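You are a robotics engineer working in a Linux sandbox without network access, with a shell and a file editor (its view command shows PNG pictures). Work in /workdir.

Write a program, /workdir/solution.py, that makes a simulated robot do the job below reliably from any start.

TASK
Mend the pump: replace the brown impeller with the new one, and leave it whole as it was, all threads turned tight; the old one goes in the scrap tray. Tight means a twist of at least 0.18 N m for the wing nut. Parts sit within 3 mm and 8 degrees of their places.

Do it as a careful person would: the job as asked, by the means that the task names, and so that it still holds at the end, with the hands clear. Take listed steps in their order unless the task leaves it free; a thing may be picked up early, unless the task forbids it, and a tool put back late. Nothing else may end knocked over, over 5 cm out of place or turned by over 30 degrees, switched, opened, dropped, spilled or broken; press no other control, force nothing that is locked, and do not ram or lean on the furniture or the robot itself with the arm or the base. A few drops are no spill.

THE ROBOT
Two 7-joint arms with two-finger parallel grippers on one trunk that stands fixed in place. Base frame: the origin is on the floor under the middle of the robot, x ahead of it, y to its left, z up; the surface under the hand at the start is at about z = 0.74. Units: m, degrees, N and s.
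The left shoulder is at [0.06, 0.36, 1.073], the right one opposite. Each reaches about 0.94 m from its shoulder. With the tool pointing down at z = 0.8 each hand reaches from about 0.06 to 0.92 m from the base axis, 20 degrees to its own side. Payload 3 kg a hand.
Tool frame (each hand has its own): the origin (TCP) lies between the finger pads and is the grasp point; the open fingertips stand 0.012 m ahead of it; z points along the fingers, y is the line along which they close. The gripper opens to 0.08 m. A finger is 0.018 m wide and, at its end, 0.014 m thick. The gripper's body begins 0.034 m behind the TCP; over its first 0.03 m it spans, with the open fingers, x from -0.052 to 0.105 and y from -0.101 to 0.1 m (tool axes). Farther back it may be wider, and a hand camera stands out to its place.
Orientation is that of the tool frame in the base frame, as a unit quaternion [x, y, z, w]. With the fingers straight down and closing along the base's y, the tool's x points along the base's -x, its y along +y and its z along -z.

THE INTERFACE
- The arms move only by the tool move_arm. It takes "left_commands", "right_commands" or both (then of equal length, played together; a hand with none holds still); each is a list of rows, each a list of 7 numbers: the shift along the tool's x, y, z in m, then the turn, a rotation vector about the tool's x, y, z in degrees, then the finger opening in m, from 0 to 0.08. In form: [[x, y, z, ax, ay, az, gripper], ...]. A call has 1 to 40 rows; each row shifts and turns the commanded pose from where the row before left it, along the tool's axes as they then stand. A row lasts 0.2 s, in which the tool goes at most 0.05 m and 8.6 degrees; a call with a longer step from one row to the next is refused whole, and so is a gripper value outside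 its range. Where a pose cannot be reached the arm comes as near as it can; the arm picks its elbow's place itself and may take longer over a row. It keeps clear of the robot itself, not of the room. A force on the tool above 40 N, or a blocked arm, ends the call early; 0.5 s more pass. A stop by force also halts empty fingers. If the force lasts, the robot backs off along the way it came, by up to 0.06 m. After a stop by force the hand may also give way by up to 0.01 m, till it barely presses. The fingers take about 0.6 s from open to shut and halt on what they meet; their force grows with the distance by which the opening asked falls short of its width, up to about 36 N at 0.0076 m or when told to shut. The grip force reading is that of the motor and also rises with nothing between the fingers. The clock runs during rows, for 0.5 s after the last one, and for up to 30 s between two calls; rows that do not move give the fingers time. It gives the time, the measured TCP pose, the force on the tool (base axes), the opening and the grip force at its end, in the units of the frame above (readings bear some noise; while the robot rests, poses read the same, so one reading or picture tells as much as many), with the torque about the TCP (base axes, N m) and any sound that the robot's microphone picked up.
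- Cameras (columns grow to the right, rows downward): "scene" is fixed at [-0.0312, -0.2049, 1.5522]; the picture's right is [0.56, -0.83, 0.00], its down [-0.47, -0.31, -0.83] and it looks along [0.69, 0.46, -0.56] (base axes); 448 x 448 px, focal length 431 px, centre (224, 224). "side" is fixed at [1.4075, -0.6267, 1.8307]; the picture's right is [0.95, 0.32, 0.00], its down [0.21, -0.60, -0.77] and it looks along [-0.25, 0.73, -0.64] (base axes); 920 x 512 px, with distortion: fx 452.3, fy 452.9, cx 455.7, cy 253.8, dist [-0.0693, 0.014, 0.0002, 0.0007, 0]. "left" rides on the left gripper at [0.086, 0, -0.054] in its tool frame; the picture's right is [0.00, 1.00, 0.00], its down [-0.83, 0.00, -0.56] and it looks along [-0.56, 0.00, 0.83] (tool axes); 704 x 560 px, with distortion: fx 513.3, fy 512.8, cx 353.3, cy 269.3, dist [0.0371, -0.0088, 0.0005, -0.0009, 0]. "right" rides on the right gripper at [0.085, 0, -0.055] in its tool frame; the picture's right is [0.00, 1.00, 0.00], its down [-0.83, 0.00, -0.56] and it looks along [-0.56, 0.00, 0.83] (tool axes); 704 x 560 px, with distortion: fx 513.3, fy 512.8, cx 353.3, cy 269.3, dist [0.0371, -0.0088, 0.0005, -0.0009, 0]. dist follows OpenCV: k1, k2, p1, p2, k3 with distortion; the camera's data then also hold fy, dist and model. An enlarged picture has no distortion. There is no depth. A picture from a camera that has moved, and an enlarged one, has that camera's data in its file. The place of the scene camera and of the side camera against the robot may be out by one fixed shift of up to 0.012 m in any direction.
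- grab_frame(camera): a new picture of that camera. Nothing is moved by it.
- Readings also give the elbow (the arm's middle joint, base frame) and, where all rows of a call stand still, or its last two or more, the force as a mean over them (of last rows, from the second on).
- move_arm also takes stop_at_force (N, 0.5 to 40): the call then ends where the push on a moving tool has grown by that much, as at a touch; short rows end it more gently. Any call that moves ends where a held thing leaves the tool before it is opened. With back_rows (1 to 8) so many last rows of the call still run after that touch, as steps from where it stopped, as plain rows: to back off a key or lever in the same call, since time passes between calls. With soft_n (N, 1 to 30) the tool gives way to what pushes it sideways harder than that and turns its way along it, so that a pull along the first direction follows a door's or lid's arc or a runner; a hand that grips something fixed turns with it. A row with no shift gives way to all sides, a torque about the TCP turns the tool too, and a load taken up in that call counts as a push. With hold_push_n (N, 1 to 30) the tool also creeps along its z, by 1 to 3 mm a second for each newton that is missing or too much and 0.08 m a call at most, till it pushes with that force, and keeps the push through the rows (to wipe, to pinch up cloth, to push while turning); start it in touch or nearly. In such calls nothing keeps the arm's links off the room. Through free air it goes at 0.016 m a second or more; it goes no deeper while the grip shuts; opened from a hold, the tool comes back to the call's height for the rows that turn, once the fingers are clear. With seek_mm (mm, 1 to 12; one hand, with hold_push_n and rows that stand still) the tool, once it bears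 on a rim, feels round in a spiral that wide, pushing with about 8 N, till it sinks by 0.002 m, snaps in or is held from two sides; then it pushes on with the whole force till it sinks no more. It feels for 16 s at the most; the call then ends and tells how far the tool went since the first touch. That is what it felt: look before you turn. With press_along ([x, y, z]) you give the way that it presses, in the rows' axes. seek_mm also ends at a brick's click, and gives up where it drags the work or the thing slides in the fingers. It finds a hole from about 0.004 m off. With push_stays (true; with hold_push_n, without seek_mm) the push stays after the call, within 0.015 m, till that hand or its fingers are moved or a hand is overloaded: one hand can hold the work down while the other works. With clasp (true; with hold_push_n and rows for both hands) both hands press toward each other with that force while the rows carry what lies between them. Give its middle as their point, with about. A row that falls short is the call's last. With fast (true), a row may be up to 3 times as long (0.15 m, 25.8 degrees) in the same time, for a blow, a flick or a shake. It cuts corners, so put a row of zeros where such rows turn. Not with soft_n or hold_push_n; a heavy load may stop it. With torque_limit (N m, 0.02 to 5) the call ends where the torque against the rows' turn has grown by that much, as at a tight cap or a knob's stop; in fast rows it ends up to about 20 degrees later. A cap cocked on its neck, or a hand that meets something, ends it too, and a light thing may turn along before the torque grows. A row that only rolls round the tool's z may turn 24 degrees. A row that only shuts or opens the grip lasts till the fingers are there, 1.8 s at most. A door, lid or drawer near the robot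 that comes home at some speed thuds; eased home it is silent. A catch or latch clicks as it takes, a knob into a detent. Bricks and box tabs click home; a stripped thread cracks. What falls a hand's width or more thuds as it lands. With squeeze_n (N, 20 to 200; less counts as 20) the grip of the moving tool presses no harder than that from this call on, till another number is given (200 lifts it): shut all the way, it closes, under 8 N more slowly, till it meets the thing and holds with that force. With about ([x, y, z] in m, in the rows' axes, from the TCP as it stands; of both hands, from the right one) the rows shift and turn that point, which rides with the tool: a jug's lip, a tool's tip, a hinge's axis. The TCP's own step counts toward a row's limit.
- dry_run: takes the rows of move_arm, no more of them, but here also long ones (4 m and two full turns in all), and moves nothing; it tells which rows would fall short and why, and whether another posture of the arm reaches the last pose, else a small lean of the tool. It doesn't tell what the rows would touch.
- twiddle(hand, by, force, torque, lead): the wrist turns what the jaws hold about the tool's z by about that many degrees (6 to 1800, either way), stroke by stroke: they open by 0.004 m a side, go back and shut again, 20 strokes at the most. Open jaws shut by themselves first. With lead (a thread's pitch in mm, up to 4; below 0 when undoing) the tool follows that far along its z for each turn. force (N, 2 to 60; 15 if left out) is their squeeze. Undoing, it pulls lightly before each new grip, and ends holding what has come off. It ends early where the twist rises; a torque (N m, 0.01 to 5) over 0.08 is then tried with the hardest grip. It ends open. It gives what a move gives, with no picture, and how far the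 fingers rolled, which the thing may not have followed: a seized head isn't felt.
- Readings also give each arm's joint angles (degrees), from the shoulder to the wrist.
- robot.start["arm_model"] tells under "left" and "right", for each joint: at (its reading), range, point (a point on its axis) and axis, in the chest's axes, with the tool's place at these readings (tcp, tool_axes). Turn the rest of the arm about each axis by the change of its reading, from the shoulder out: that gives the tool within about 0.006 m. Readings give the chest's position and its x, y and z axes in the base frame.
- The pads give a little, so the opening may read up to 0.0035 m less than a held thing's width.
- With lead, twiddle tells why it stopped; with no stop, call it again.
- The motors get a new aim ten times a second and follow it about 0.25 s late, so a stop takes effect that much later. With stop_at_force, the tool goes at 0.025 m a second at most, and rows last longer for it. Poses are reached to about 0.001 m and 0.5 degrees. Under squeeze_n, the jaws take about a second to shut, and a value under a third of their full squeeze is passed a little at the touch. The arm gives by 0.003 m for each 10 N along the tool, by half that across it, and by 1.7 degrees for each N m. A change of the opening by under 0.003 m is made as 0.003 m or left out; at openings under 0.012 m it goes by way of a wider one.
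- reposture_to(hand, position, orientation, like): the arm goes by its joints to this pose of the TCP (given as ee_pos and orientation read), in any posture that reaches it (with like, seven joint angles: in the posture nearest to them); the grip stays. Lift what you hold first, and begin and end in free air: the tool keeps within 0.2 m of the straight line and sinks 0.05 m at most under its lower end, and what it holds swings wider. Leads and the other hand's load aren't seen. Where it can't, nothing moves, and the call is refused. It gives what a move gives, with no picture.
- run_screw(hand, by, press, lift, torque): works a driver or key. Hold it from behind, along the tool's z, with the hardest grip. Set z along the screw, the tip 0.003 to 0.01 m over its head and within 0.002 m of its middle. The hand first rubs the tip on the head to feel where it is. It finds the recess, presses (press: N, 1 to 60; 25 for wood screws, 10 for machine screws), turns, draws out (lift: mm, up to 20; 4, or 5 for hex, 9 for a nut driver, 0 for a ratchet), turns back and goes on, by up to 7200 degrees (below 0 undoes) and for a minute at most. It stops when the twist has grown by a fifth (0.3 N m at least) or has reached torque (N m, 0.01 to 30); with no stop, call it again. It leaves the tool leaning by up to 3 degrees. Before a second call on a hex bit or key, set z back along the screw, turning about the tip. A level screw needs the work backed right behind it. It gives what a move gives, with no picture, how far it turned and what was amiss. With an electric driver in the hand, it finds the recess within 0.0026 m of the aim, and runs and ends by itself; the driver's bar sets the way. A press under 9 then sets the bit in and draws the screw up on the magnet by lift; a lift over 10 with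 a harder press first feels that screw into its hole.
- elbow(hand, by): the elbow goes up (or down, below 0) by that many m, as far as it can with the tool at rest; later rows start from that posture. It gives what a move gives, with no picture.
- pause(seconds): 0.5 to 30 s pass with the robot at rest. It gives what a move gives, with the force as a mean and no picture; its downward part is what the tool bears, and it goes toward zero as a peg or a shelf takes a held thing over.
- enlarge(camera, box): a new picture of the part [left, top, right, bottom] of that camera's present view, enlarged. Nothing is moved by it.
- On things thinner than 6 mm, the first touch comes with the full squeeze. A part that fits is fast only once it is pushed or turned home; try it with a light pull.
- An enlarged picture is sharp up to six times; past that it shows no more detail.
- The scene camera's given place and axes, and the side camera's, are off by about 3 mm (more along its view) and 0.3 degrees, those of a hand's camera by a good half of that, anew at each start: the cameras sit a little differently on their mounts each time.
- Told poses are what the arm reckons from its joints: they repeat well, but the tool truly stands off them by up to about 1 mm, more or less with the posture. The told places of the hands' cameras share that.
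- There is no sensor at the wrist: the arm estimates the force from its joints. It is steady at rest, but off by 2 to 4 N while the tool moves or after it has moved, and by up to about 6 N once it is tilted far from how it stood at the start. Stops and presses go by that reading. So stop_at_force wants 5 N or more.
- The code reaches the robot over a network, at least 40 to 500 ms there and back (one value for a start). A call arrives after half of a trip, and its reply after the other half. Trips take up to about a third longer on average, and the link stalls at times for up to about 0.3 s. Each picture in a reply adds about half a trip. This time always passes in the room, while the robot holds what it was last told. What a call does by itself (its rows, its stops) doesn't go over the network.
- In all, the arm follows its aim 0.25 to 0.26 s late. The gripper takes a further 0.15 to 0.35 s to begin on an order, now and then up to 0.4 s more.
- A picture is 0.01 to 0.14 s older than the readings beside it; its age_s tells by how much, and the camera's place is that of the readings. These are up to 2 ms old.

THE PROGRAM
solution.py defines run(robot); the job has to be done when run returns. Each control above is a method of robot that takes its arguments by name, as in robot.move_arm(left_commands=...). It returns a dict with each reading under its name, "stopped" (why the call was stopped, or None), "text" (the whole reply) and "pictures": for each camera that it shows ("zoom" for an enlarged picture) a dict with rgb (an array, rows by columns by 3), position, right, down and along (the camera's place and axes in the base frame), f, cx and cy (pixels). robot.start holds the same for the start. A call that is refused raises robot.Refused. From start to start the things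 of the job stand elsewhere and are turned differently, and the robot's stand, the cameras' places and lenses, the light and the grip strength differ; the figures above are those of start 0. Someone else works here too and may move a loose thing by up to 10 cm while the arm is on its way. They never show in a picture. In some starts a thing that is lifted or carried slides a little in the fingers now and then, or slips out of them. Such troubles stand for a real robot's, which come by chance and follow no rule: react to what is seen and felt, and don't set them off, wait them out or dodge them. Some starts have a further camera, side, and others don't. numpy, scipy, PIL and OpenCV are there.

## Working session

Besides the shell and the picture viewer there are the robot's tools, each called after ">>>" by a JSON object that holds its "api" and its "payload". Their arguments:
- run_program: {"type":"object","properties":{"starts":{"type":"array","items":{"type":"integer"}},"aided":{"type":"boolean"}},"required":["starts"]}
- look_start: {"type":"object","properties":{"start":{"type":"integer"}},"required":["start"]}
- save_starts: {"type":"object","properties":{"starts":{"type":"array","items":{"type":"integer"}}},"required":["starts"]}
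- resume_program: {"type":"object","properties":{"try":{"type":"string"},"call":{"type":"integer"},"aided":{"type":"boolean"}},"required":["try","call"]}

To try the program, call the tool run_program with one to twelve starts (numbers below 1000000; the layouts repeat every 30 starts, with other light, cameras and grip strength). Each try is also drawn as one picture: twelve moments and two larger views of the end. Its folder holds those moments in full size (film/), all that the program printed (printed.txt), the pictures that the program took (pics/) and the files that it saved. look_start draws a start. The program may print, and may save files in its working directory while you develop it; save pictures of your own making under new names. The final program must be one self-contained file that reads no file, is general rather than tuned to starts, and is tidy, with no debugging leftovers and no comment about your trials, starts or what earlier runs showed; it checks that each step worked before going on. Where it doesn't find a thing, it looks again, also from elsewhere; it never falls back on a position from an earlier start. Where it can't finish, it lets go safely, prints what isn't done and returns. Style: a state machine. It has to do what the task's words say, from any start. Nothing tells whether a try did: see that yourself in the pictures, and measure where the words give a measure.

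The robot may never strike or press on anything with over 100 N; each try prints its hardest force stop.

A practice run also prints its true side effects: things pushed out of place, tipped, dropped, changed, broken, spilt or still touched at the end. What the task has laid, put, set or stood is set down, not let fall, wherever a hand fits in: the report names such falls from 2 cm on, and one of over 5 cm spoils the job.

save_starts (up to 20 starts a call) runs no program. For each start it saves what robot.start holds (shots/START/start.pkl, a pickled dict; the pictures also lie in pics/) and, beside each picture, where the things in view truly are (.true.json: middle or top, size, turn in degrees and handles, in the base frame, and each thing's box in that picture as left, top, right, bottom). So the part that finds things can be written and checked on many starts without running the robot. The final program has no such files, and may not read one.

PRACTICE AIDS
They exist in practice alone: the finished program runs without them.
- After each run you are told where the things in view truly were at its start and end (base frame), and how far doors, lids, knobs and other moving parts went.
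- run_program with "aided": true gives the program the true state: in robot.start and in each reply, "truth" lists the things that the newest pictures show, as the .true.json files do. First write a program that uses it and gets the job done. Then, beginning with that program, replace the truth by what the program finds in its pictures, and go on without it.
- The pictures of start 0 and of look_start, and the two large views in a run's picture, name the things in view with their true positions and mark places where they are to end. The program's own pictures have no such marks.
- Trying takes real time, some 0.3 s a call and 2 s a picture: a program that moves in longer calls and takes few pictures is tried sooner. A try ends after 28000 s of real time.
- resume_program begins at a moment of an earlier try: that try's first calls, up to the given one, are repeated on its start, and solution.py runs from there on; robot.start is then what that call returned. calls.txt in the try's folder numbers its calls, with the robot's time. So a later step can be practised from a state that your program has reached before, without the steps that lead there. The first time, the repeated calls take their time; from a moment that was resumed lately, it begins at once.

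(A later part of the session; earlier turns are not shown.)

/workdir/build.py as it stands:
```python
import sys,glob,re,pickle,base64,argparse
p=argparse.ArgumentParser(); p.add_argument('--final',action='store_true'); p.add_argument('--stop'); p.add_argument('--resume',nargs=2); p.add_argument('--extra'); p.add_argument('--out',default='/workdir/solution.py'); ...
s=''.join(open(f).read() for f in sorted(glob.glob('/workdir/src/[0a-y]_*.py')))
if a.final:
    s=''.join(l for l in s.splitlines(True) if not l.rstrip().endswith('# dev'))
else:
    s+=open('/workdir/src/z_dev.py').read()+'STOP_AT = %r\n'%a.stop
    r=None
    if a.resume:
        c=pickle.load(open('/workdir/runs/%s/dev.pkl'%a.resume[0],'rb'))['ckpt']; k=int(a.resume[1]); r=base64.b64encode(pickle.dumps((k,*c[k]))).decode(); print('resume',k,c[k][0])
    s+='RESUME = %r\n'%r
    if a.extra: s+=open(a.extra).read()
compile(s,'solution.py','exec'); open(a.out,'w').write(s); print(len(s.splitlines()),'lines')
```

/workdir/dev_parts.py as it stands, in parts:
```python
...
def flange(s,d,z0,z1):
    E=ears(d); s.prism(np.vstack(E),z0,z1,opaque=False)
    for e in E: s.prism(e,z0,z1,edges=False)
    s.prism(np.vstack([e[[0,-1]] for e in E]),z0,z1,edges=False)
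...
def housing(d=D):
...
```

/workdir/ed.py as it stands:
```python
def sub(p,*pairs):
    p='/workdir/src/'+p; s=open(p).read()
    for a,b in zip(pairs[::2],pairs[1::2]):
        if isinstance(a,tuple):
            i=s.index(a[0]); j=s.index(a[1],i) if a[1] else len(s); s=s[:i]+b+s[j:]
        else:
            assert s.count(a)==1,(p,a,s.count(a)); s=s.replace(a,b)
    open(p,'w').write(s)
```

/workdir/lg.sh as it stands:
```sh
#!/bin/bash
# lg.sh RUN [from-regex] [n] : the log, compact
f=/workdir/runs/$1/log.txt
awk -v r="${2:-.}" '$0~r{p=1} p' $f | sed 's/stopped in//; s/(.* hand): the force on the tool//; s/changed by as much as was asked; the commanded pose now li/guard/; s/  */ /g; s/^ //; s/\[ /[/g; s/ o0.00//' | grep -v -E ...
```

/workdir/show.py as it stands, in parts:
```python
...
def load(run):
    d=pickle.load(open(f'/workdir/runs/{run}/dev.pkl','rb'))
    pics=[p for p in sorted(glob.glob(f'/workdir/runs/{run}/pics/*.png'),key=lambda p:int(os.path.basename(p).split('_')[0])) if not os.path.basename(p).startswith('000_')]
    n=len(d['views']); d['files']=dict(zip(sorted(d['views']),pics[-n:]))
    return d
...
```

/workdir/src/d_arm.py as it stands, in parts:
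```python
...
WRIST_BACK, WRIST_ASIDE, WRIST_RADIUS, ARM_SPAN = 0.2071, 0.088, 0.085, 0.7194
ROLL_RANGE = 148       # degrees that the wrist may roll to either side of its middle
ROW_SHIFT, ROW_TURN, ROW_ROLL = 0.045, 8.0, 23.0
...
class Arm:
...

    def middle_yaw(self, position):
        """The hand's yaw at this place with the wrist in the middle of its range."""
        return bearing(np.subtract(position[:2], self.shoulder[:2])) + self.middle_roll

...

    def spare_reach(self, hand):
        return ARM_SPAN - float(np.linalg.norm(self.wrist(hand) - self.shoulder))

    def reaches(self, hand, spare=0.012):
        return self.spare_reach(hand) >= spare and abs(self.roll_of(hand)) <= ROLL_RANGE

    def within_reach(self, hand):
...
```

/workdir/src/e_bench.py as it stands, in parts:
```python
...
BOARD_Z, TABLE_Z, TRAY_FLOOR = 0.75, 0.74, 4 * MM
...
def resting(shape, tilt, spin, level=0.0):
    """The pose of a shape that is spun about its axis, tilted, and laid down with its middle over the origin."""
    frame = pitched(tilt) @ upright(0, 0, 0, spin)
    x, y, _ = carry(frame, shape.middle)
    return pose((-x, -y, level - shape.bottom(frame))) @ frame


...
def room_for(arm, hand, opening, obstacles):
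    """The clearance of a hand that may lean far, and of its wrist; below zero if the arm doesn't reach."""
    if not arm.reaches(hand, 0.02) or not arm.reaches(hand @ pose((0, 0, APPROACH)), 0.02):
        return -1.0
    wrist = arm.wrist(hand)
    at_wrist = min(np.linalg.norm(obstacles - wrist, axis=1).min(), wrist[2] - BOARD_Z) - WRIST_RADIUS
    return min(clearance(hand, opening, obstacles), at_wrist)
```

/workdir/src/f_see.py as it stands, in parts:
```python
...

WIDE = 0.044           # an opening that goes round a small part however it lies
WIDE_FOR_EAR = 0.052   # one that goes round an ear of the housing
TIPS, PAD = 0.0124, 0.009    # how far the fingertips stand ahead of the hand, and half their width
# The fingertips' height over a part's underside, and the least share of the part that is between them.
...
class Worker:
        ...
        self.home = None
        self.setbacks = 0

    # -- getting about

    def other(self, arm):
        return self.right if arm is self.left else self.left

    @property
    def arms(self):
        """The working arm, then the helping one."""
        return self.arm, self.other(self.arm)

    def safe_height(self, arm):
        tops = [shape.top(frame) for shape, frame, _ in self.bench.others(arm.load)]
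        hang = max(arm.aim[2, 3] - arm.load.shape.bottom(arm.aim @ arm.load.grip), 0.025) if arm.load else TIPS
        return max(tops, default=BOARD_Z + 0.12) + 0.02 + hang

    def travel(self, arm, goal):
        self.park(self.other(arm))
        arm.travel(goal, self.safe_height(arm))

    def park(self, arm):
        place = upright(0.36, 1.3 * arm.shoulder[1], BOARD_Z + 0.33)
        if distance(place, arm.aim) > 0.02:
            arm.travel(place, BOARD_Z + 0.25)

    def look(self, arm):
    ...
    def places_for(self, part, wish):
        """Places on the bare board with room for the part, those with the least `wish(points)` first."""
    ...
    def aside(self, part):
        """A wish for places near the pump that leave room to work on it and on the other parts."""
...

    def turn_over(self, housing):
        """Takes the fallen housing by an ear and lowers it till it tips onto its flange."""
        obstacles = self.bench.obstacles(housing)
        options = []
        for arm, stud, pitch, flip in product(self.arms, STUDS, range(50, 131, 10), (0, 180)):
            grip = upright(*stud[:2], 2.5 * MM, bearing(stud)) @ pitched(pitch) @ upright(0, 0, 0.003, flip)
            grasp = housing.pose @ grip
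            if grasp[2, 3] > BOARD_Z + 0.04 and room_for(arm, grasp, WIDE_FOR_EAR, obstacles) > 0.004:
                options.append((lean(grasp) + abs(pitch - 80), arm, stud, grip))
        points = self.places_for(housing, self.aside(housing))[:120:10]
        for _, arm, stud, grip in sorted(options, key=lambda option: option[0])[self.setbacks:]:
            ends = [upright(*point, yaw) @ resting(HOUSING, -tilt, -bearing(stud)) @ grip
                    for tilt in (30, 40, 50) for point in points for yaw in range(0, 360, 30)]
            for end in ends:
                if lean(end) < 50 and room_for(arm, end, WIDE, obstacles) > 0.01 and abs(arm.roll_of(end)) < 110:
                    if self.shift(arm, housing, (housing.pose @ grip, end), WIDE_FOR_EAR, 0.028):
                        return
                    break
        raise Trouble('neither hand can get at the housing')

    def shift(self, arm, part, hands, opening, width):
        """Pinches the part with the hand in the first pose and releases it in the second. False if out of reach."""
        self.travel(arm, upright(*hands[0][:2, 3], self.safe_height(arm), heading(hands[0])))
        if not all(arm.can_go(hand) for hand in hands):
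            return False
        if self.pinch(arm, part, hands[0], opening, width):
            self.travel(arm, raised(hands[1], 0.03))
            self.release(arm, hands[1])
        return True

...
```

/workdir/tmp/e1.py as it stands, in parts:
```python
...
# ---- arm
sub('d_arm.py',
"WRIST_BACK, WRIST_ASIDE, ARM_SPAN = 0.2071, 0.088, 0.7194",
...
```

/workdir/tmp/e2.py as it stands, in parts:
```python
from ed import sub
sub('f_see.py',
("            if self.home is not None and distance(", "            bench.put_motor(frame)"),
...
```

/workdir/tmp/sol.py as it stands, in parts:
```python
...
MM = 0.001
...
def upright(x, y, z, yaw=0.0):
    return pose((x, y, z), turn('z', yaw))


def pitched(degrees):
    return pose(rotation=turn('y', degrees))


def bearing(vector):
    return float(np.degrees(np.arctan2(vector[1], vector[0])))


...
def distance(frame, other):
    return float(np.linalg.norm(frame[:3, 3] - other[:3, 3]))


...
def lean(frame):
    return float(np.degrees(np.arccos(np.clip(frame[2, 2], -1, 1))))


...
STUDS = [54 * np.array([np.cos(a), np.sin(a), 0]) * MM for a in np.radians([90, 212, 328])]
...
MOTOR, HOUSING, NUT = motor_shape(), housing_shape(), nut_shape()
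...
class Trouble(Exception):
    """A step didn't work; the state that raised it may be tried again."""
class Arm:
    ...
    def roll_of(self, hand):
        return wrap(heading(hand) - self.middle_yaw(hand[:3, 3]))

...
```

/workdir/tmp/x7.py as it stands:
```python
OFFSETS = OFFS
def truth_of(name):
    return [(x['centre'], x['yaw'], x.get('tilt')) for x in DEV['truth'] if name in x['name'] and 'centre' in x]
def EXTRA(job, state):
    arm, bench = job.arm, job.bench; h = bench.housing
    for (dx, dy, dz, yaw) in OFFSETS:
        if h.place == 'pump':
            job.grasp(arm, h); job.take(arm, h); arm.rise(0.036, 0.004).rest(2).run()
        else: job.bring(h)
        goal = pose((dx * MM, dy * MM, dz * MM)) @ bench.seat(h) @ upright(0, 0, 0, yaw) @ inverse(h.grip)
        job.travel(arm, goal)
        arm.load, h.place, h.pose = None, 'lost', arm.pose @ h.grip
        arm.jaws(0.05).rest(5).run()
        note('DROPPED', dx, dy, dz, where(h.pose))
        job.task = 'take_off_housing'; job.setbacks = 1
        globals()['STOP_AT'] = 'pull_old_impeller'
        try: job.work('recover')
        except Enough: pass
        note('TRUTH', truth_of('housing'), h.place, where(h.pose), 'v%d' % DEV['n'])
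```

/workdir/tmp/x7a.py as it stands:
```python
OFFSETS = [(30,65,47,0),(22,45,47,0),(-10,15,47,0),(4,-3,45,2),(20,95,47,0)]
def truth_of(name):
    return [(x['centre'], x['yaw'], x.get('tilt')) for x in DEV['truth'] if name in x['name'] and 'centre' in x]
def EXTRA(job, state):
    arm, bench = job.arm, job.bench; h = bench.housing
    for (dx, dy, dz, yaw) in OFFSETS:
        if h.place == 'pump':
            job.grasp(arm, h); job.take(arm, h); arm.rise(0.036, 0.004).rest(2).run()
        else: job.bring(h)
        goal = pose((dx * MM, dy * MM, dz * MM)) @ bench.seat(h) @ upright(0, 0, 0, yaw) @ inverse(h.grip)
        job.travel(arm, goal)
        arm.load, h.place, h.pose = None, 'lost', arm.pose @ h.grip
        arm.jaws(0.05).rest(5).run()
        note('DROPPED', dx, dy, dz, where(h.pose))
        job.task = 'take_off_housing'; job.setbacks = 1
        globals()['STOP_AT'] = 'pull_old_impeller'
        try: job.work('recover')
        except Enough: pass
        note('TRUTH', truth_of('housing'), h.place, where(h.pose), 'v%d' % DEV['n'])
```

View /workdir/tmp/m.png

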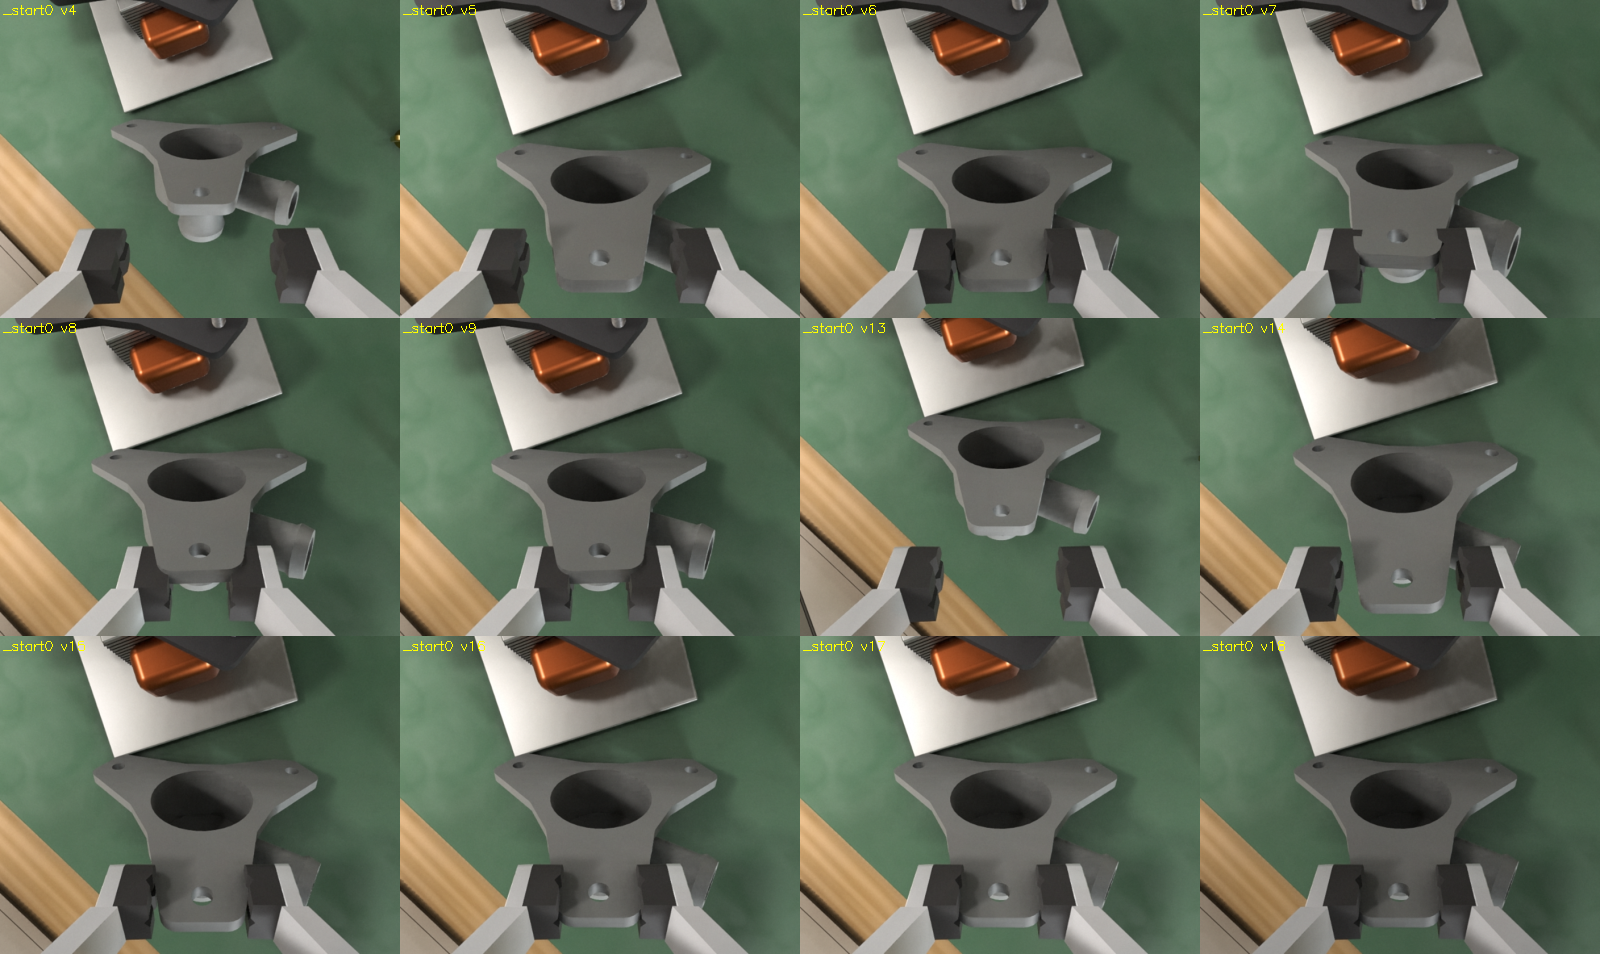

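```bash
cd /workdir && python3 - <<'EOF'
from ed import sub
sub('f_see.py',
('''    def turn_over(self, housing):''', '''    def shift(self'''),
'''    def turn_over(self, housing):
        """Takes the fallen housing by an ear and lowers it, to tip onto its flange."""
        obstacles = self.bench.obstacles(housing)
        options = []
        for arm, stud, pitch, flip in product(self.arms, STUDS, range(60, 141, 10), (0, 180)):
            grip = upright(*stud[:2], 2.5 * MM, bearing(stud)) @ pitched(pitch) @ upright(0, 0, 0.004, flip)
            grasp = housing.pose @ grip
            if grasp[2, 3] > BOARD_Z + 0.04 and room_for(arm, grasp, WIDE, obstacles) > 0.004:
                options.append((lean(grasp) + 2 * abs(pitch - 90) + abs(arm.roll_of(grasp)) / 20, arm, stud, grip))
        points = self.places_for(housing, self.aside(housing))[:120:10]
        for _, arm, stud, grip in sorted(options, key=lambda option: option[0])[self.setbacks:]:
            ends = (upright(*point, yaw) @ resting(HOUSING, -tilt, -bearing(stud)) @ grip
                    for tilt, point, yaw in product((30, 42, 54, 80), points, range(0, 360, 30)))
            end = next((end for end in ends if lean(end) < 51 and abs(arm.roll_of(end)) < 110
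                        and room_for(arm, end, WIDE, obstacles) > 0.01), None)
            if end is not None and self.shift(arm, housing, (housing.pose @ grip, end), WIDE, 0.022):
                return
        raise Trouble('neither hand can get at the housing')

''',
'''WIDE_FOR_EAR = 0.052   # one that goes round an ear of the housing
''', '',
'''an opening that goes round a small part however it lies''', '''an opening that goes round a small part however it lies, or round an ear of the housing''')
EOF
sed -i 's/job.setbacks = 1/job.setbacks = 0/' tmp/x7.py
sed 's/OFFS$/[(30,65,47,0),(22,45,47,0),(20,42,47,0),(-45,20,47,0),(10,-50,47,0),(-20,-45,47,0),(45,-10,47,0),(-35,45,47,0)]/' tmp/x7.py > tmp/x7a.py; python3 build.py --resume 028_start0 257 --extra tmp/x7a.py
```

```text
resume 257 take_off_housing
2367 lines
```

>>> {"api": "resume_program", "payload": {"try": "028_start0", "call": 257, "aided": true}}

```text
start 0: the program crashed; ended at 888 s after 235 calls; force stops 0; side effects: none; picture: runs/037_start0/film.png
truly, at the start (base frame, m): drain pump motor middle [0.566, 0.159, 0.784], turned -121.0 degrees; impeller middle [0.572, 0.008, 0.762], turned 160.0 degrees; pump housing middle [0.566, 0.159, 0.832], turned -121.0 degrees; wing nut middle [0.609, 0.133, 0.817], turned -121.0 degrees; wing nut middle [0.562, 0.215, 0.817], turned -121.0 degrees; wing nut middle [0.515, 0.137, 0.817], turned -121.0 degrees; scrap tray top [0.612, -0.132, 0.754], turned -91.0 degrees; scrap tray middle [0.612, -0.132, 0.761], turned -91.0 degrees; green parts board middle [0.575, 0.159, 0.745], turned -91.0 degrees; drain pump leaflet middle [0.878, 0.205, 0.873], turned -90.0 degrees
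truly, at the end (base frame, m): drain pump motor middle [0.566, 0.159, 0.784], turned -120.0 degrees; impeller middle [0.572, 0.008, 0.762], turned 160.0 degrees; pump housing middle [0.5, 0.44, 0.78], turned 7.0 degrees; wing nut middle [0.477, -0.013, 0.76], turned 30.0 degrees; wing nut middle [0.65, -0.01, 0.76], turned 43.0 degrees; wing nut middle [0.54, 0.351, 0.76], turned -46.0 degrees; brown impeller middle [0.562, 0.161, 0.817], turned -120.0 degrees; scrap tray top [0.612, -0.132, 0.754], turned -91.0 degrees; green parts board middle [0.575, 0.159, 0.745], turned -91.0 degrees
take_off_housing: the right arm cannot get to its place
Traceback (most recent call last):
  File "solution.py", line 2342, in run
    EXTRA(job, state)
    ~~~~~^^^^^^^^^^^^
  File "solution.py", line 2357, in EXTRA
    else: job.bring(h)
          ~~~~~~~~~^^^
  File "solution.py", line 1725, in bring
    self.pick(arm, part, goals)
    ~~~~~~~~~^^^^^^^^^^^^^^^^^^
  File "solution.py", line 1382, in pick
    self.grasp(arm, part, goals)
    ~~~~~~~~~~^^^^^^^^^^^^^^^^^^
  File "solution.py", line 1361, in grasp
    self.shut_on(arm, part, levelled(self.hover(arm, part, goals)))
                                     ~~~~~~~~~~^^^^^^^^^^^^^^^^^^
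  File "solution.py", line 1344, in hover
    self.travel(arm, grasp @ pose((0, 0, 0.07)))
    ~~~~~~~~~~~^^^^^^^^^^^^^^^^^^^^^^^^^^^^^^^^^
  File "solution.py", line 1105, in travel
    self.park(self.other(arm))
    ~~~~~~~~~^^^^^^^^^^^^^^^^^
  File "solution.py", line 1111, in park
    arm.travel(place, BOARD_Z + 0.25)
    ~~~~~~~~~~^^^^^^^^^^^^^^^^^^^^^^^
  File "solution.py", line 768, in travel
    self.go(goal, height)
    ~~~~~~~^^^^^^^^^^^^^^
  File "solution.py", line 741, in go
    raise Trouble(f'the {self.side} arm cannot get to its place')
<run_path>.Trouble: the right arm cannot get to its place
```

```bash
cd /workdir && ./lg.sh 037_start0 . 200 'settle|dry|spot|refit|load|grip moved|elbow|====='
```

```text
449 #261 pump (562.6 161.3 750.1) y-120.5 t0.2 s0.82 n422 v1
458 #267 grasp housing 0.0294 [-0.4 2.9 0.4]
465 #270 DROPPED 30 65 47 (592.3 227.4 849.2) y-120.5 t0.1
479 #278 size up housing (616.5 272.5 787.5) y-110.3 t115.8 s0.74 n550 v5
505 #287 pinch height 0.3 [-1.4 3.3 -0.5] (628.9 298.4 838.0) y-131.5 t27.2
507 #288 pinch housing 0.0242 of 0.022 [-1. 3.1 1.6]
519 #293 release height 0.5 [1.4 1.5 3.6] 0.0181 (632.8 435.6 779.4) y92.6 t41.9
537 #307 grasp housing 0.0284 [-1.1 1.6 0.8]
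546 #313 set down housing short -0.3 [-1.7 2.4 0. ] 0.0284 (490.0 480.0 750.0) y90.5 t0.0
548 #314 TRUTH [([0.486, 0.479, 0.78], 91.0, 0)] bench (490.0 480.0 750.0) y90.5 t0.0 v12
560 #324 grasp housing 0.0283 [-1.3 1.7 0.6]
568 #328 DROPPED 22 45 47 (584.6 205.1 849.2) y-120.5 t0.2
583 #336 size up housing (655.9 238.8 787.8) y-122.3 t115.8 s0.73 n547 v19
604 #342 pinch height -0.4 [-0.4 1.2 1.4] (673.4 261.4 838.3) y-143.5 t27.1
606 #343 pinch housing 0.0186 of 0.022 [-0.6 2.2 4.7]
616 #348 release height -0.7 [-2.9 2.7 -0.5] 0.0185 (632.6 370.2 776.8) y-117.8 t41.9
633 #360 grasp housing 0.0294 [-1.3 0.4 0.1]
642 #366 set down housing short -0.5 [0. 1.9 1.7] 0.0294 (520.0 460.0 750.0) y-122.9 t0.0
644 #367 TRUTH [([0.523, 0.458, 0.78], -123.0, 0)] bench (520.0 460.0 750.0) y-122.9 t0.0 v25
655 #377 grasp housing 0.0294 [-1.5 0.3 1.7]
662 #381 DROPPED 20 42 47 (583.1 202.9 848.4) y-120.5 t0.2
664 #383 TRUTH [([0.699, 0.243, 0.774], -34.0, 116)] bench (672.7 240.8 787.1) y-146.6 t115.8 v29
675 #389 size up housing (672.5 241.0 787.8) y-146.0 t115.8 s0.75 n559 v32
700 #396 pinch height -0.3 [-1.9 2.4 1.4] (697.6 254.6 838.3) y12.7 t27.1
702 #397 pinch housing 0.0186 of 0.022 [-0.9 2.8 3.9]
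713 #402 release height -0.4 [-2.5 3.4 0.6] 0.0186 (641.6 408.8 777.1) y122.2 t41.8
729 #414 grasp housing 0.0284 [-1.4 0.6 1.3]
737 #418 DROPPED -45 20 47 (518.3 180.5 849.6) y-120.8 t0.3
740 #420 TRUTH [([0.489, 0.333, 0.774], -163.0, 116)] bench (464.3 343.3 788.5) y-50.2 t116.1 v38
751 #426 size up housing (464.0 343.3 787.9) y-50.4 t115.9 s0.73 n551 v41
776 #435 pinch height -0.6 [-0.9 0.4 1.2] (484.2 322.9 838.4) y-29.3 t27.2
778 #436 pinch housing 0.0186 of 0.022 [-0.7 -0.1 6.2]
787 #440 short left [0.0012 -0.0017 -0.0002 0.0023 0.0067 -0.0092] (650.0 392.0 831.1) y-90.0 t48.0 [2.4, 38.4, -19.8, 105.9, 63.1, 72.6, -144.9] []
791 #442 release height 0.1 [-1.1 1. -0.4] 0.0185 (650.4 349.9 778.6) y-122.3 t42.3
807 #454 grasp housing 0.0294 [-1.8 -1. 0.4]
817 #460 DROPPED 10 -50 47 (572.0 111.6 848.5) y-120.9 t0.5
831 #468 size up housing (528.9 56.5 787.7) y-116.1 t115.8 s0.71 n504 v50
867 #478 pinch height 0.4 [0.1 -0.3 0. ] (518.8 29.8 838.3) y85.2 t27.1
869 #479 pinch housing 0.0188 of 0.022 [-1.1 -0.5 3.5]
881 #484 release height 0.9 [-2.5 -0.7 -1.1] 0.0181 (504.6 430.5 779.6) y-2.4 t41.7
884 #487 short right [-0.1064 -0.8775 0.1257 -1.084 -0.2827 2.4204] (360.0 -467.9 1080.0) y0.0 t0.0 [69.8, 55.0, -10.0, 64.9, -45.0, 27.2, -108.3] ['r
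885 #488 short right [-0.1062 -0.8778 0.1257 -1.0863 -0.2853 2.4194] (360.0 -467.9 1080.0) y0.0 t0.0 [69.8, 55.0, -10.0, 64.9, -45.0, 27.1, -108.1] ['
886 #489 short right [-0.1063 -0.8778 0.1257 -1.0863 -0.2853 2.4194] (360.0 -467.9 1080.0) y0.0 t0.0 [69.8, 55.0, -10.0, 64.9, -45.0, 27.1, -108.1] ['
886 #489 PRINT take_off_housing: the right arm cannot get to its place
886 #489 TRUTH [([0.5, 0.44, 0.78], 7.0, 0)] bench (504.6 430.5 750.0) y-2.4 t0.0 v52
887 #490 short right [-0.1063 -0.8778 0.1257 -1.0863 -0.2853 2.4194] (360.0 -467.9 1080.0) y0.0 t0.0 [69.8, 55.0, -10.0, 64.9, -45.0, 27.1, -108.1] ['
888 #491 short right [-0.1062 -0.8778 0.1257 -1.0863 -0.2853 2.4194] (360.0 -467.9 1080.0) y0.0 t0.0 [69.8, 55.0, -10.0, 64.9, -45.0, 27.0, -108.1] ['
888 #492 short right [-0.1062 -0.8778 0.1257 -1.0863 -0.2853 2.4194] (360.0 -467.9 1080.0) y0.0 t0.0 [69.8, 55.0, -10.0, 64.9, -45.0, 27.0, -108.1] ['
```

```bash
cd /workdir && grep -n "short right" runs/037_start0/log.txt | head -2 | cut -c1-900; awk '$2=="#468",$2=="#487"' runs/037_start0/log.txt | cut -c1-260; tail -12 runs/037_start0/calls.txt | cut -c1-200
```

```text
137:  884 #487 short right [-0.1064 -0.8775  0.1257 -1.084  -0.2827  2.4204] (360.0 -467.9 1080.0) y0.0 t0.0 [69.8, 55.0, -10.0, 64.9, -45.0, 27.2, -108.3] ['right hand out of reach, approached as far as the arm can: row 3 (row 3: the arm would meet the other arm; short by 0.011 m and 0.0 degrees)']
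138:  885 #488 short right [-0.1062 -0.8778  0.1257 -1.0863 -0.2853  2.4194] (360.0 -467.9 1080.0) y0.0 t0.0 [69.8, 55.0, -10.0, 64.9, -45.0, 27.1, -108.1] ['right hand out of reach, approached as far as the arm can: row 1 (row 1: the arm would meet the other arm; short by 0.023 m and 0.0 degrees)']
  831 #468 spot housing (528.7 56.2 788.3) y-116.3 t115.7 s0.73 o0.84 n167 v50
  831 #468 spot housing (528.9 56.6 787.9) y-116.0 t116.2 s0.76 o0.86 n179 v50
  831 #468 spot housing (529.0 56.3 788.0) y-115.7 t115.7 s0.74 o0.87 n179 v50
  831 #468 size up housing (528.9 56.5 787.7) y-116.1 t115.8 s0.71 o0.00 n504 v50
  855 #471 dry (518.8 29.8 838.3) y85.2 t27.1 every row is in reach
  855 #472 dry (466.3 409.0 819.1) y-150.0 t48.0 every row is in reach
  865 #477 settle [-0.3  0.5  0.8] [ 0.2  0.2 -0. ]
  867 #478 pinch height 0.4 [ 0.1 -0.3  0. ] (518.8 29.8 838.3) y85.2 t27.1
  869 #479 pinch housing 0.0188 of 0.022 [-1.1 -0.5  3.5]
  881 #484 release height 0.9 [-2.5 -0.7 -1.1] 0.0181 (504.6 430.5 779.6) y-2.4 t41.7
  884 #487 short right [-0.1064 -0.8775  0.1257 -1.084  -0.2827  2.4204] (360.0 -467.9 1080.0) y0.0 t0.0 [69.8, 55.0, -10.0, 64.9, -45.0, 27.2, -108.3] ['right hand out of reach, approached as far as the arm can: row 3 (row 3: the arm would meet the other arm;
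481 871.2 s move_arm
482 877.0 s move_arm
483 878.4 s move_arm
484 880.8 s move_arm
485 880.9 s grab_frame
486 883.1 s move_arm
487 884.3 s move_arm
488 885.1 s move_arm
489 885.9 s move_arm
490 886.7 s move_arm
491 887.5 s move_arm
492 888.3 s move_arm
```

View /workdir/runs/037_start0/film.png

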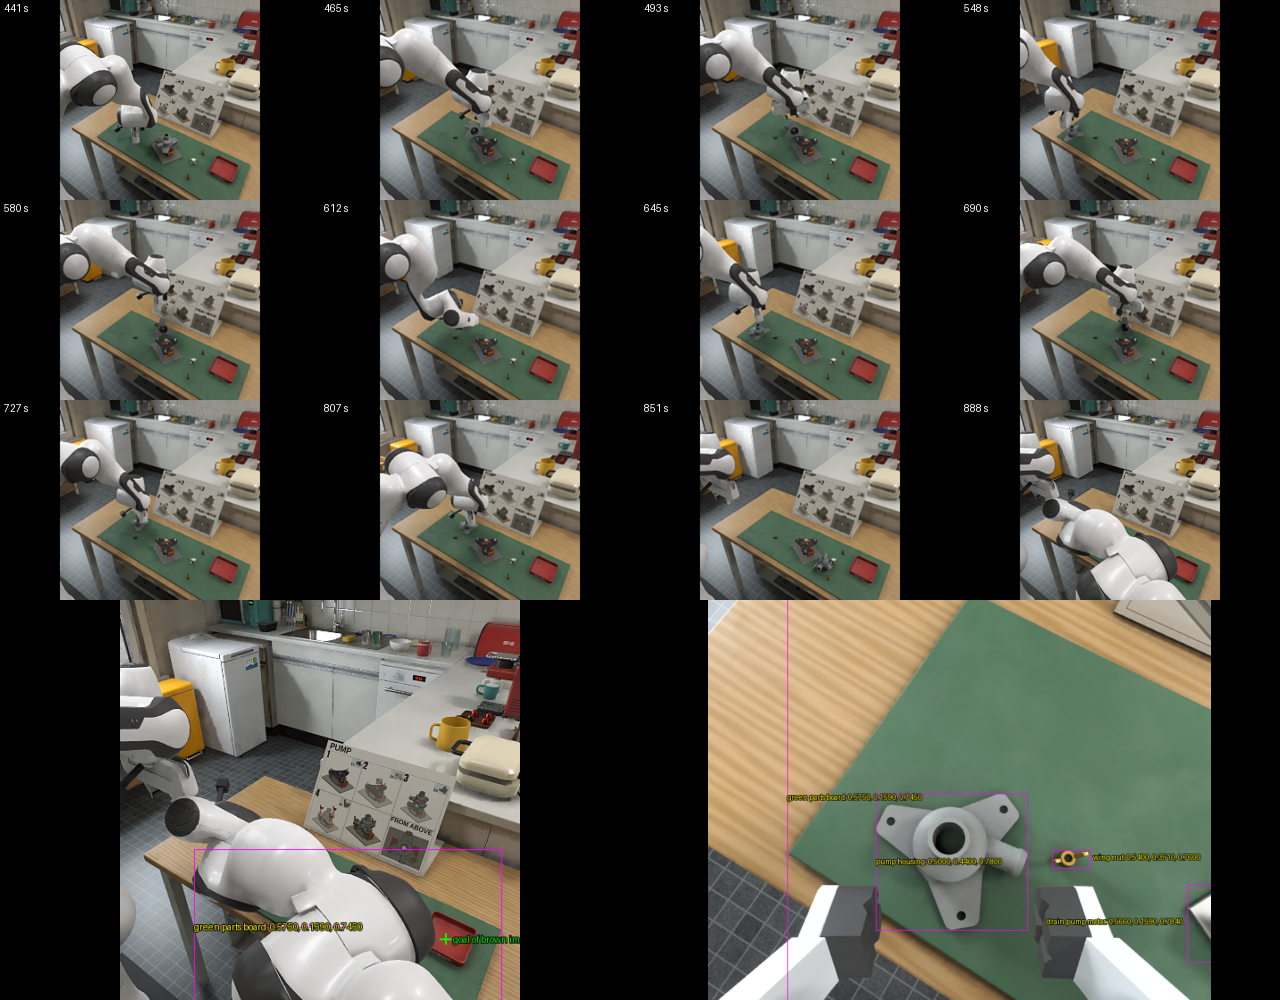

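```bash
cd /workdir && python3 - <<'EOF'
from ed import sub
sub('d_arm.py',
'''    def spare_reach(self, hand):
        return ARM_SPAN - float(np.linalg.norm(self.wrist(hand) - self.shoulder))
''',
'''    def spare_reach(self, hand):
        """How much farther the arm could stretch, and go towards the other arm's parking place."""
        wrist, other = self.wrist(hand), self.parking[:2, 3] * (1, -1)
        apart = min(np.linalg.norm(point[:2] - other) for point in (wrist, hand[:3, 3]))
        return float(min(ARM_SPAN - np.linalg.norm(wrist - self.shoulder), apart - ARMS_APART))
''',
'''    def middle_yaw(self, position):''',
'''    @property
    def parking(self):
        return upright(0.36, 1.3 * self.shoulder[1], self.shoulder[2] + 0.007)

    def middle_yaw(self, position):''',
'''ROLL_RANGE = 148 ''', '''ARMS_APART = 0.24
ROLL_RANGE = 148 ''')
sub('f_see.py',
'''        place = upright(0.36, 1.3 * arm.shoulder[1], BOARD_Z + 0.33)
        if distance(place, arm.aim) > 0.02:
            arm.travel(place, BOARD_Z + 0.25)
''',
'''        if distance(arm.parking, arm.aim) > 0.02:
            arm.travel(arm.parking, BOARD_Z + 0.25)
''')
EOF
python3 - <<'EOF'
import pickle,glob,json
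for n in range(20):
    d=pickle.load(open(f'/workdir/shots/{n}/start.pkl','rb'))
    t=json.load(open(glob.glob(f'/workdir/shots/{n}/pics/*scene*.true.json')[0]))
    t=t if isinstance(t,list) else t.get('things',t)
    m=[x for x in t if 'motor' in x['name']]
    print(n,d['chest position'],m[0]['centre'] if m else None)
EOF
```

```text
0 [-0.0002, 0.0001, 1.073] [0.566, 0.159, 0.784]
1 [-0.0001, -0.0001, 1.0731] [0.754, 0.202, 0.784]
2 [-0.0, 0.0001, 1.0729] [0.803, 0.129, 0.784]
3 [-0.0001, -0.0001, 1.0728] [0.659, 0.015, 0.784]
4 [0.0001, -0.0, 1.0732] [0.528, 0.314, 0.784]
5 [0.0, -0.0001, 1.073] [0.745, 0.286, 0.784]
6 [-0.0002, 0.0003, 1.0729] [0.718, 0.109, 0.784]
7 [-0.0, -0.0001, 1.0728] [0.622, 0.191, 0.784]
8 [-0.0002, 0.0, 1.0729] [0.791, 0.143, 0.784]
9 [-0.0001, -0.0001, 1.0731] [0.654, 0.19, 0.784]
10 [-0.0001, 0.0001, 1.0732] [0.726, 0.207, 0.784]
11 [-0.0001, -0.0, 1.073] [0.62, 0.141, 0.784]
12 [0.0001, 0.0001, 1.0731] [0.665, 0.132, 0.784]
13 [0.0, -0.0001, 1.0729] [0.793, 0.078, 0.784]
14 [-0.0001, 0.0001, 1.0729] [0.758, 0.235, 0.784]
15 [-0.0002, -0.0001, 1.0731] [0.751, -0.089, 0.784]
16 [0.0001, -0.0002, 1.0729] [0.712, 0.336, 0.784]
17 [0.0, -0.0, 1.0731] [0.75, 0.188, 0.784]
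18 [0.0001, 0.0001, 1.0731] [0.713, 0.24, 0.784]
19 [0.0001, -0.0001, 1.0732] [0.735, 0.262, 0.784]
```

```bash
cd /workdir && python3 - <<'EOF'
from ed import sub
sub('d_arm.py',
'''        apart = min(np.linalg.norm(point[:2] - other) for point in (wrist, hand[:3, 3]))
        return float(min(ARM_SPAN - np.linalg.norm(wrist - self.shoulder), apart - ARMS_APART))
''',
'''        return float(min(ARM_SPAN - np.linalg.norm(wrist - self.shoulder),
                         np.linalg.norm(wrist[:2] - other) - WRIST_APART,
                         np.linalg.norm(hand[:2, 3] - other) - FINGERS_APART))
''',
'''ARMS_APART = 0.24
''', '''WRIST_APART, FINGERS_APART = 0.27, 0.18    # from the parked arm
''')
sub('f_see.py',
'''        points = self.places_for(housing, self.aside(housing))[:120:10]
''',
'''        points = self.places_for(housing, self.aside(housing))[:600:30]
''')
EOF
sed -i 's/else: job.bring(h)/else: job.bring(h, [bench.seat(h)])/' tmp/x7.py
sed 's/OFFS$/[(10,-50,47,0),(-20,-45,47,0),(45,-10,47,0),(-35,45,47,0),(25,40,47,0),(-5,-35,47,0)]/' tmp/x7.py > tmp/x7a.py; python3 build.py --resume 028_start0 257 --extra tmp/x7a.py
```

```text
resume 257 take_off_housing
2375 lines
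```

>>> {"api": "resume_program", "payload": {"try": "028_start0", "call": 257, "aided": true}}

```text
start 0: the program ran to its end; ended at 1023 s after 319 calls; force stops 0; side effects: none; picture: runs/038_start0/film.png
truly, at the start (base frame, m): drain pump motor middle [0.566, 0.159, 0.784], turned -121.0 degrees; impeller middle [0.572, 0.008, 0.762], turned 160.0 degrees; pump housing middle [0.566, 0.159, 0.832], turned -121.0 degrees; wing nut middle [0.609, 0.133, 0.817], turned -121.0 degrees; wing nut middle [0.562, 0.215, 0.817], turned -121.0 degrees; wing nut middle [0.515, 0.137, 0.817], turned -121.0 degrees; scrap tray top [0.612, -0.132, 0.754], turned -91.0 degrees; scrap tray middle [0.612, -0.132, 0.761], turned -91.0 degrees; green parts board middle [0.575, 0.159, 0.745], turned -91.0 degrees; drain pump leaflet middle [0.878, 0.205, 0.873], turned -90.0 degrees
truly, at the end (base frame, m): drain pump motor middle [0.566, 0.155, 0.784], turned -124.0 degrees; impeller middle [0.588, -0.031, 0.762], turned 158.0 degrees; pump housing middle [0.662, 0.467, 0.78], turned -155.0 degrees; wing nut middle [0.481, -0.011, 0.76], turned 34.0 degrees; wing nut middle [0.65, -0.01, 0.76], turned 43.0 degrees; wing nut middle [0.54, 0.351, 0.76], turned -46.0 degrees; brown impeller middle [0.563, 0.157, 0.817], turned -124.0 degrees; scrap tray top [0.612, -0.132, 0.754], turned -91.0 degrees; drain pump leaflet middle [0.878, 0.205, 0.873], turned -90.0 degrees; green parts board middle [0.575, 0.159, 0.745], turned -91.0 degrees
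```

```bash
cd /workdir && ./lg.sh 038_start0 . 200 'settle|dry|spot|refit|load|grip moved|elbow|====='
```

```text
449 #261 pump (562.7 161.2 750.1) y-120.5 t0.1 s0.82 n421 v1
458 #267 grasp housing 0.0294 [-0.6 2.4 0.6]
465 #270 DROPPED 10 -50 47 (572.7 111.9 849.5) y-120.5 t0.1
494 #282 size up housing (569.8 40.9 785.5) y-3.3 t86.0 s0.61 n472 v7
520 #291 pinch height 0.4 [-0.1 1.9 2.4] (567.0 42.8 843.4) y-96.1 t5.0
522 #292 pinch housing 0.0185 of 0.022 [-1.4 0.3 6.2]
532 #297 release height 0.1 [-1.8 2.5 0.4] 0.0183 (649.1 349.1 780.0) y0.1 t42.2
550 #311 grasp housing 0.0295 [0.7 1.8 1.4]
559 #317 set down housing short -0.6 [-0.9 2.3 1. ] 0.0295 (550.0 460.0 750.0) y-123.7 t0.0
561 #318 TRUTH [([0.551, 0.458, 0.78], -124.0, 0)] bench (550.0 460.0 750.0) y-123.7 t0.0 v14
573 #328 grasp housing 0.0294 [0.6 0.7 0.3]
583 #334 DROPPED -20 -45 47 (542.4 115.9 849.2) y-120.7 t0.2
599 #344 size up housing (554.1 45.8 788.0) y-99.4 t115.8 s0.75 n534 v21
628 #353 pinch height 0.5 [-1.9 0.9 1.1] (552.0 17.3 838.5) y-78.2 t27.1
631 #354 pinch housing 0.0186 of 0.022 [-1.7 1.2 1.9]
637 #357 short left [0.0013 -0.0012 0.0012 0.0023 -0.001 -0.0057] (650.0 392.0 849.1) y-90.0 t48.0 [-3.0, 35.5, -13.7, 106.6, 58.7, 70.9, -142.0] []
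642 #360 release height 0.0 [-0.4 2. 1. ] 0.0183 (650.0 349.8 778.2) y-121.9 t42.2
658 #372 grasp housing 0.0294 [-0.9 1.8 0.3]
667 #378 set down housing short -0.5 [-2.8 1.8 0.4] 0.0294 (650.0 330.0 750.0) y-107.7 t0.0
669 #379 TRUTH [([0.653, 0.329, 0.78], -108.0, 0)] bench (650.0 330.0 750.0) y-107.7 t0.0 v27
680 #389 grasp housing 0.0294 [0.1 1.3 0. ]
690 #395 DROPPED 45 -10 47 (607.3 150.8 849.6) y-120.6 t0.2
704 #403 size up housing (604.0 129.4 789.6) y162.2 t117.4 s0.72 n504 v34
728 #409 pinch height -0.3 [-1.5 0. 0.9] (625.9 110.4 839.9) y-46.1 t27.5
730 #410 pinch housing 0.0185 of 0.022 [1.1 -1.1 6. ]
740 #415 release height -1.2 [-0.8 0.7 -1. ] 0.0182 (651.5 349.4 775.2) y121.9 t42.2
757 #428 grasp housing 0.0284 [0. 1.6 1.4]
765 #434 set down housing short -0.5 [-2.8 0.4 4.8] 0.0283 (620.0 420.0 750.0) y141.3 t0.0
767 #435 TRUTH [([0.618, 0.417, 0.78], 142.0, 0)] bench (620.0 420.0 750.0) y141.3 t0.0 v41
780 #445 grasp housing 0.0294 [-0.2 1.1 0.8]
788 #449 DROPPED -35 45 47 (528.2 205.7 848.5) y-120.4 t0.2
808 #461 grasp housing 0.0294 [-1.8 0.4 -0.3]
820 #468 unwind left [-1.8, -4.8, 1.7, 124.0, 0.3, 60.7, -0.3] (579.9 360.0 1073.1) y-0.1 t0.3
827 #472 set down housing short -0.4 [-1.3 1.8 1. ] 0.0294 (650.0 330.0 750.0) y-107.8 t0.0
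829 #473 TRUTH [([0.653, 0.329, 0.78], -108.0, 0)] bench (650.0 330.0 750.0) y-107.8 t0.0 v49
838 #481 grasp housing 0.0294 [-0.8 3.6 -0.3]
845 #485 DROPPED 25 40 47 (587.4 200.7 848.7) y-120.7 t0.1
860 #493 size up housing (656.3 252.2 787.7) y-131.8 t115.8 s0.73 n553 v56
884 #499 pinch height 0.3 [-1.7 1.4 0. ] (677.3 271.6 838.2) y26.9 t27.1
886 #500 pinch housing 0.0188 of 0.022 [-2.1 0.5 3.8]
897 #505 release height -0.1 [-0.9 1. 0.3] 0.0186 (639.6 418.9 777.9) y121.9 t41.9
913 #517 grasp housing 0.0284 [-1.6 1.7 2.1]
922 #523 set down housing short -0.4 [-3.3 1.4 1.7] 0.0283 (550.0 460.0 750.0) y116.4 t0.0
924 #524 TRUTH [([0.546, 0.458, 0.78], 117.0, 0)] bench (550.0 460.0 750.0) y116.4 t0.0 v62
934 #532 grasp housing 0.0284 [-1.9 0.1 1.4]
944 #536 DROPPED -5 -35 47 (557.8 125.8 849.0) y-120.3 t0.2
958 #544 size up housing (565.1 43.5 787.9) y-108.9 t115.8 s0.73 n529 v69
983 #551 pinch height 0.4 [-0.5 1.2 0.5] (558.1 15.7 838.4) y-87.8 t27.2
985 #552 pinch housing 0.0186 of 0.022 [-2.1 0.7 4.1]
996 #557 release height -0.3 [-0.9 1.7 0.4] 0.0185 (510.9 467.6 777.3) y-151.7 t42.4
1012 #569 grasp housing 0.0294 [-1. 1.5 0.7]
1021 #575 set down housing short -0.6 [-1.1 2.1 1.3] 0.0294 (660.0 470.0 750.0) y-154.6 t0.0
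1023 #576 TRUTH [([0.662, 0.467, 0.78], -155.0, 0)] bench (660.0 470.0 750.0) y-154.6 t0.0 v75
```

```bash
cd /workdir && python3 build.py
```

```text
2356 lines
```

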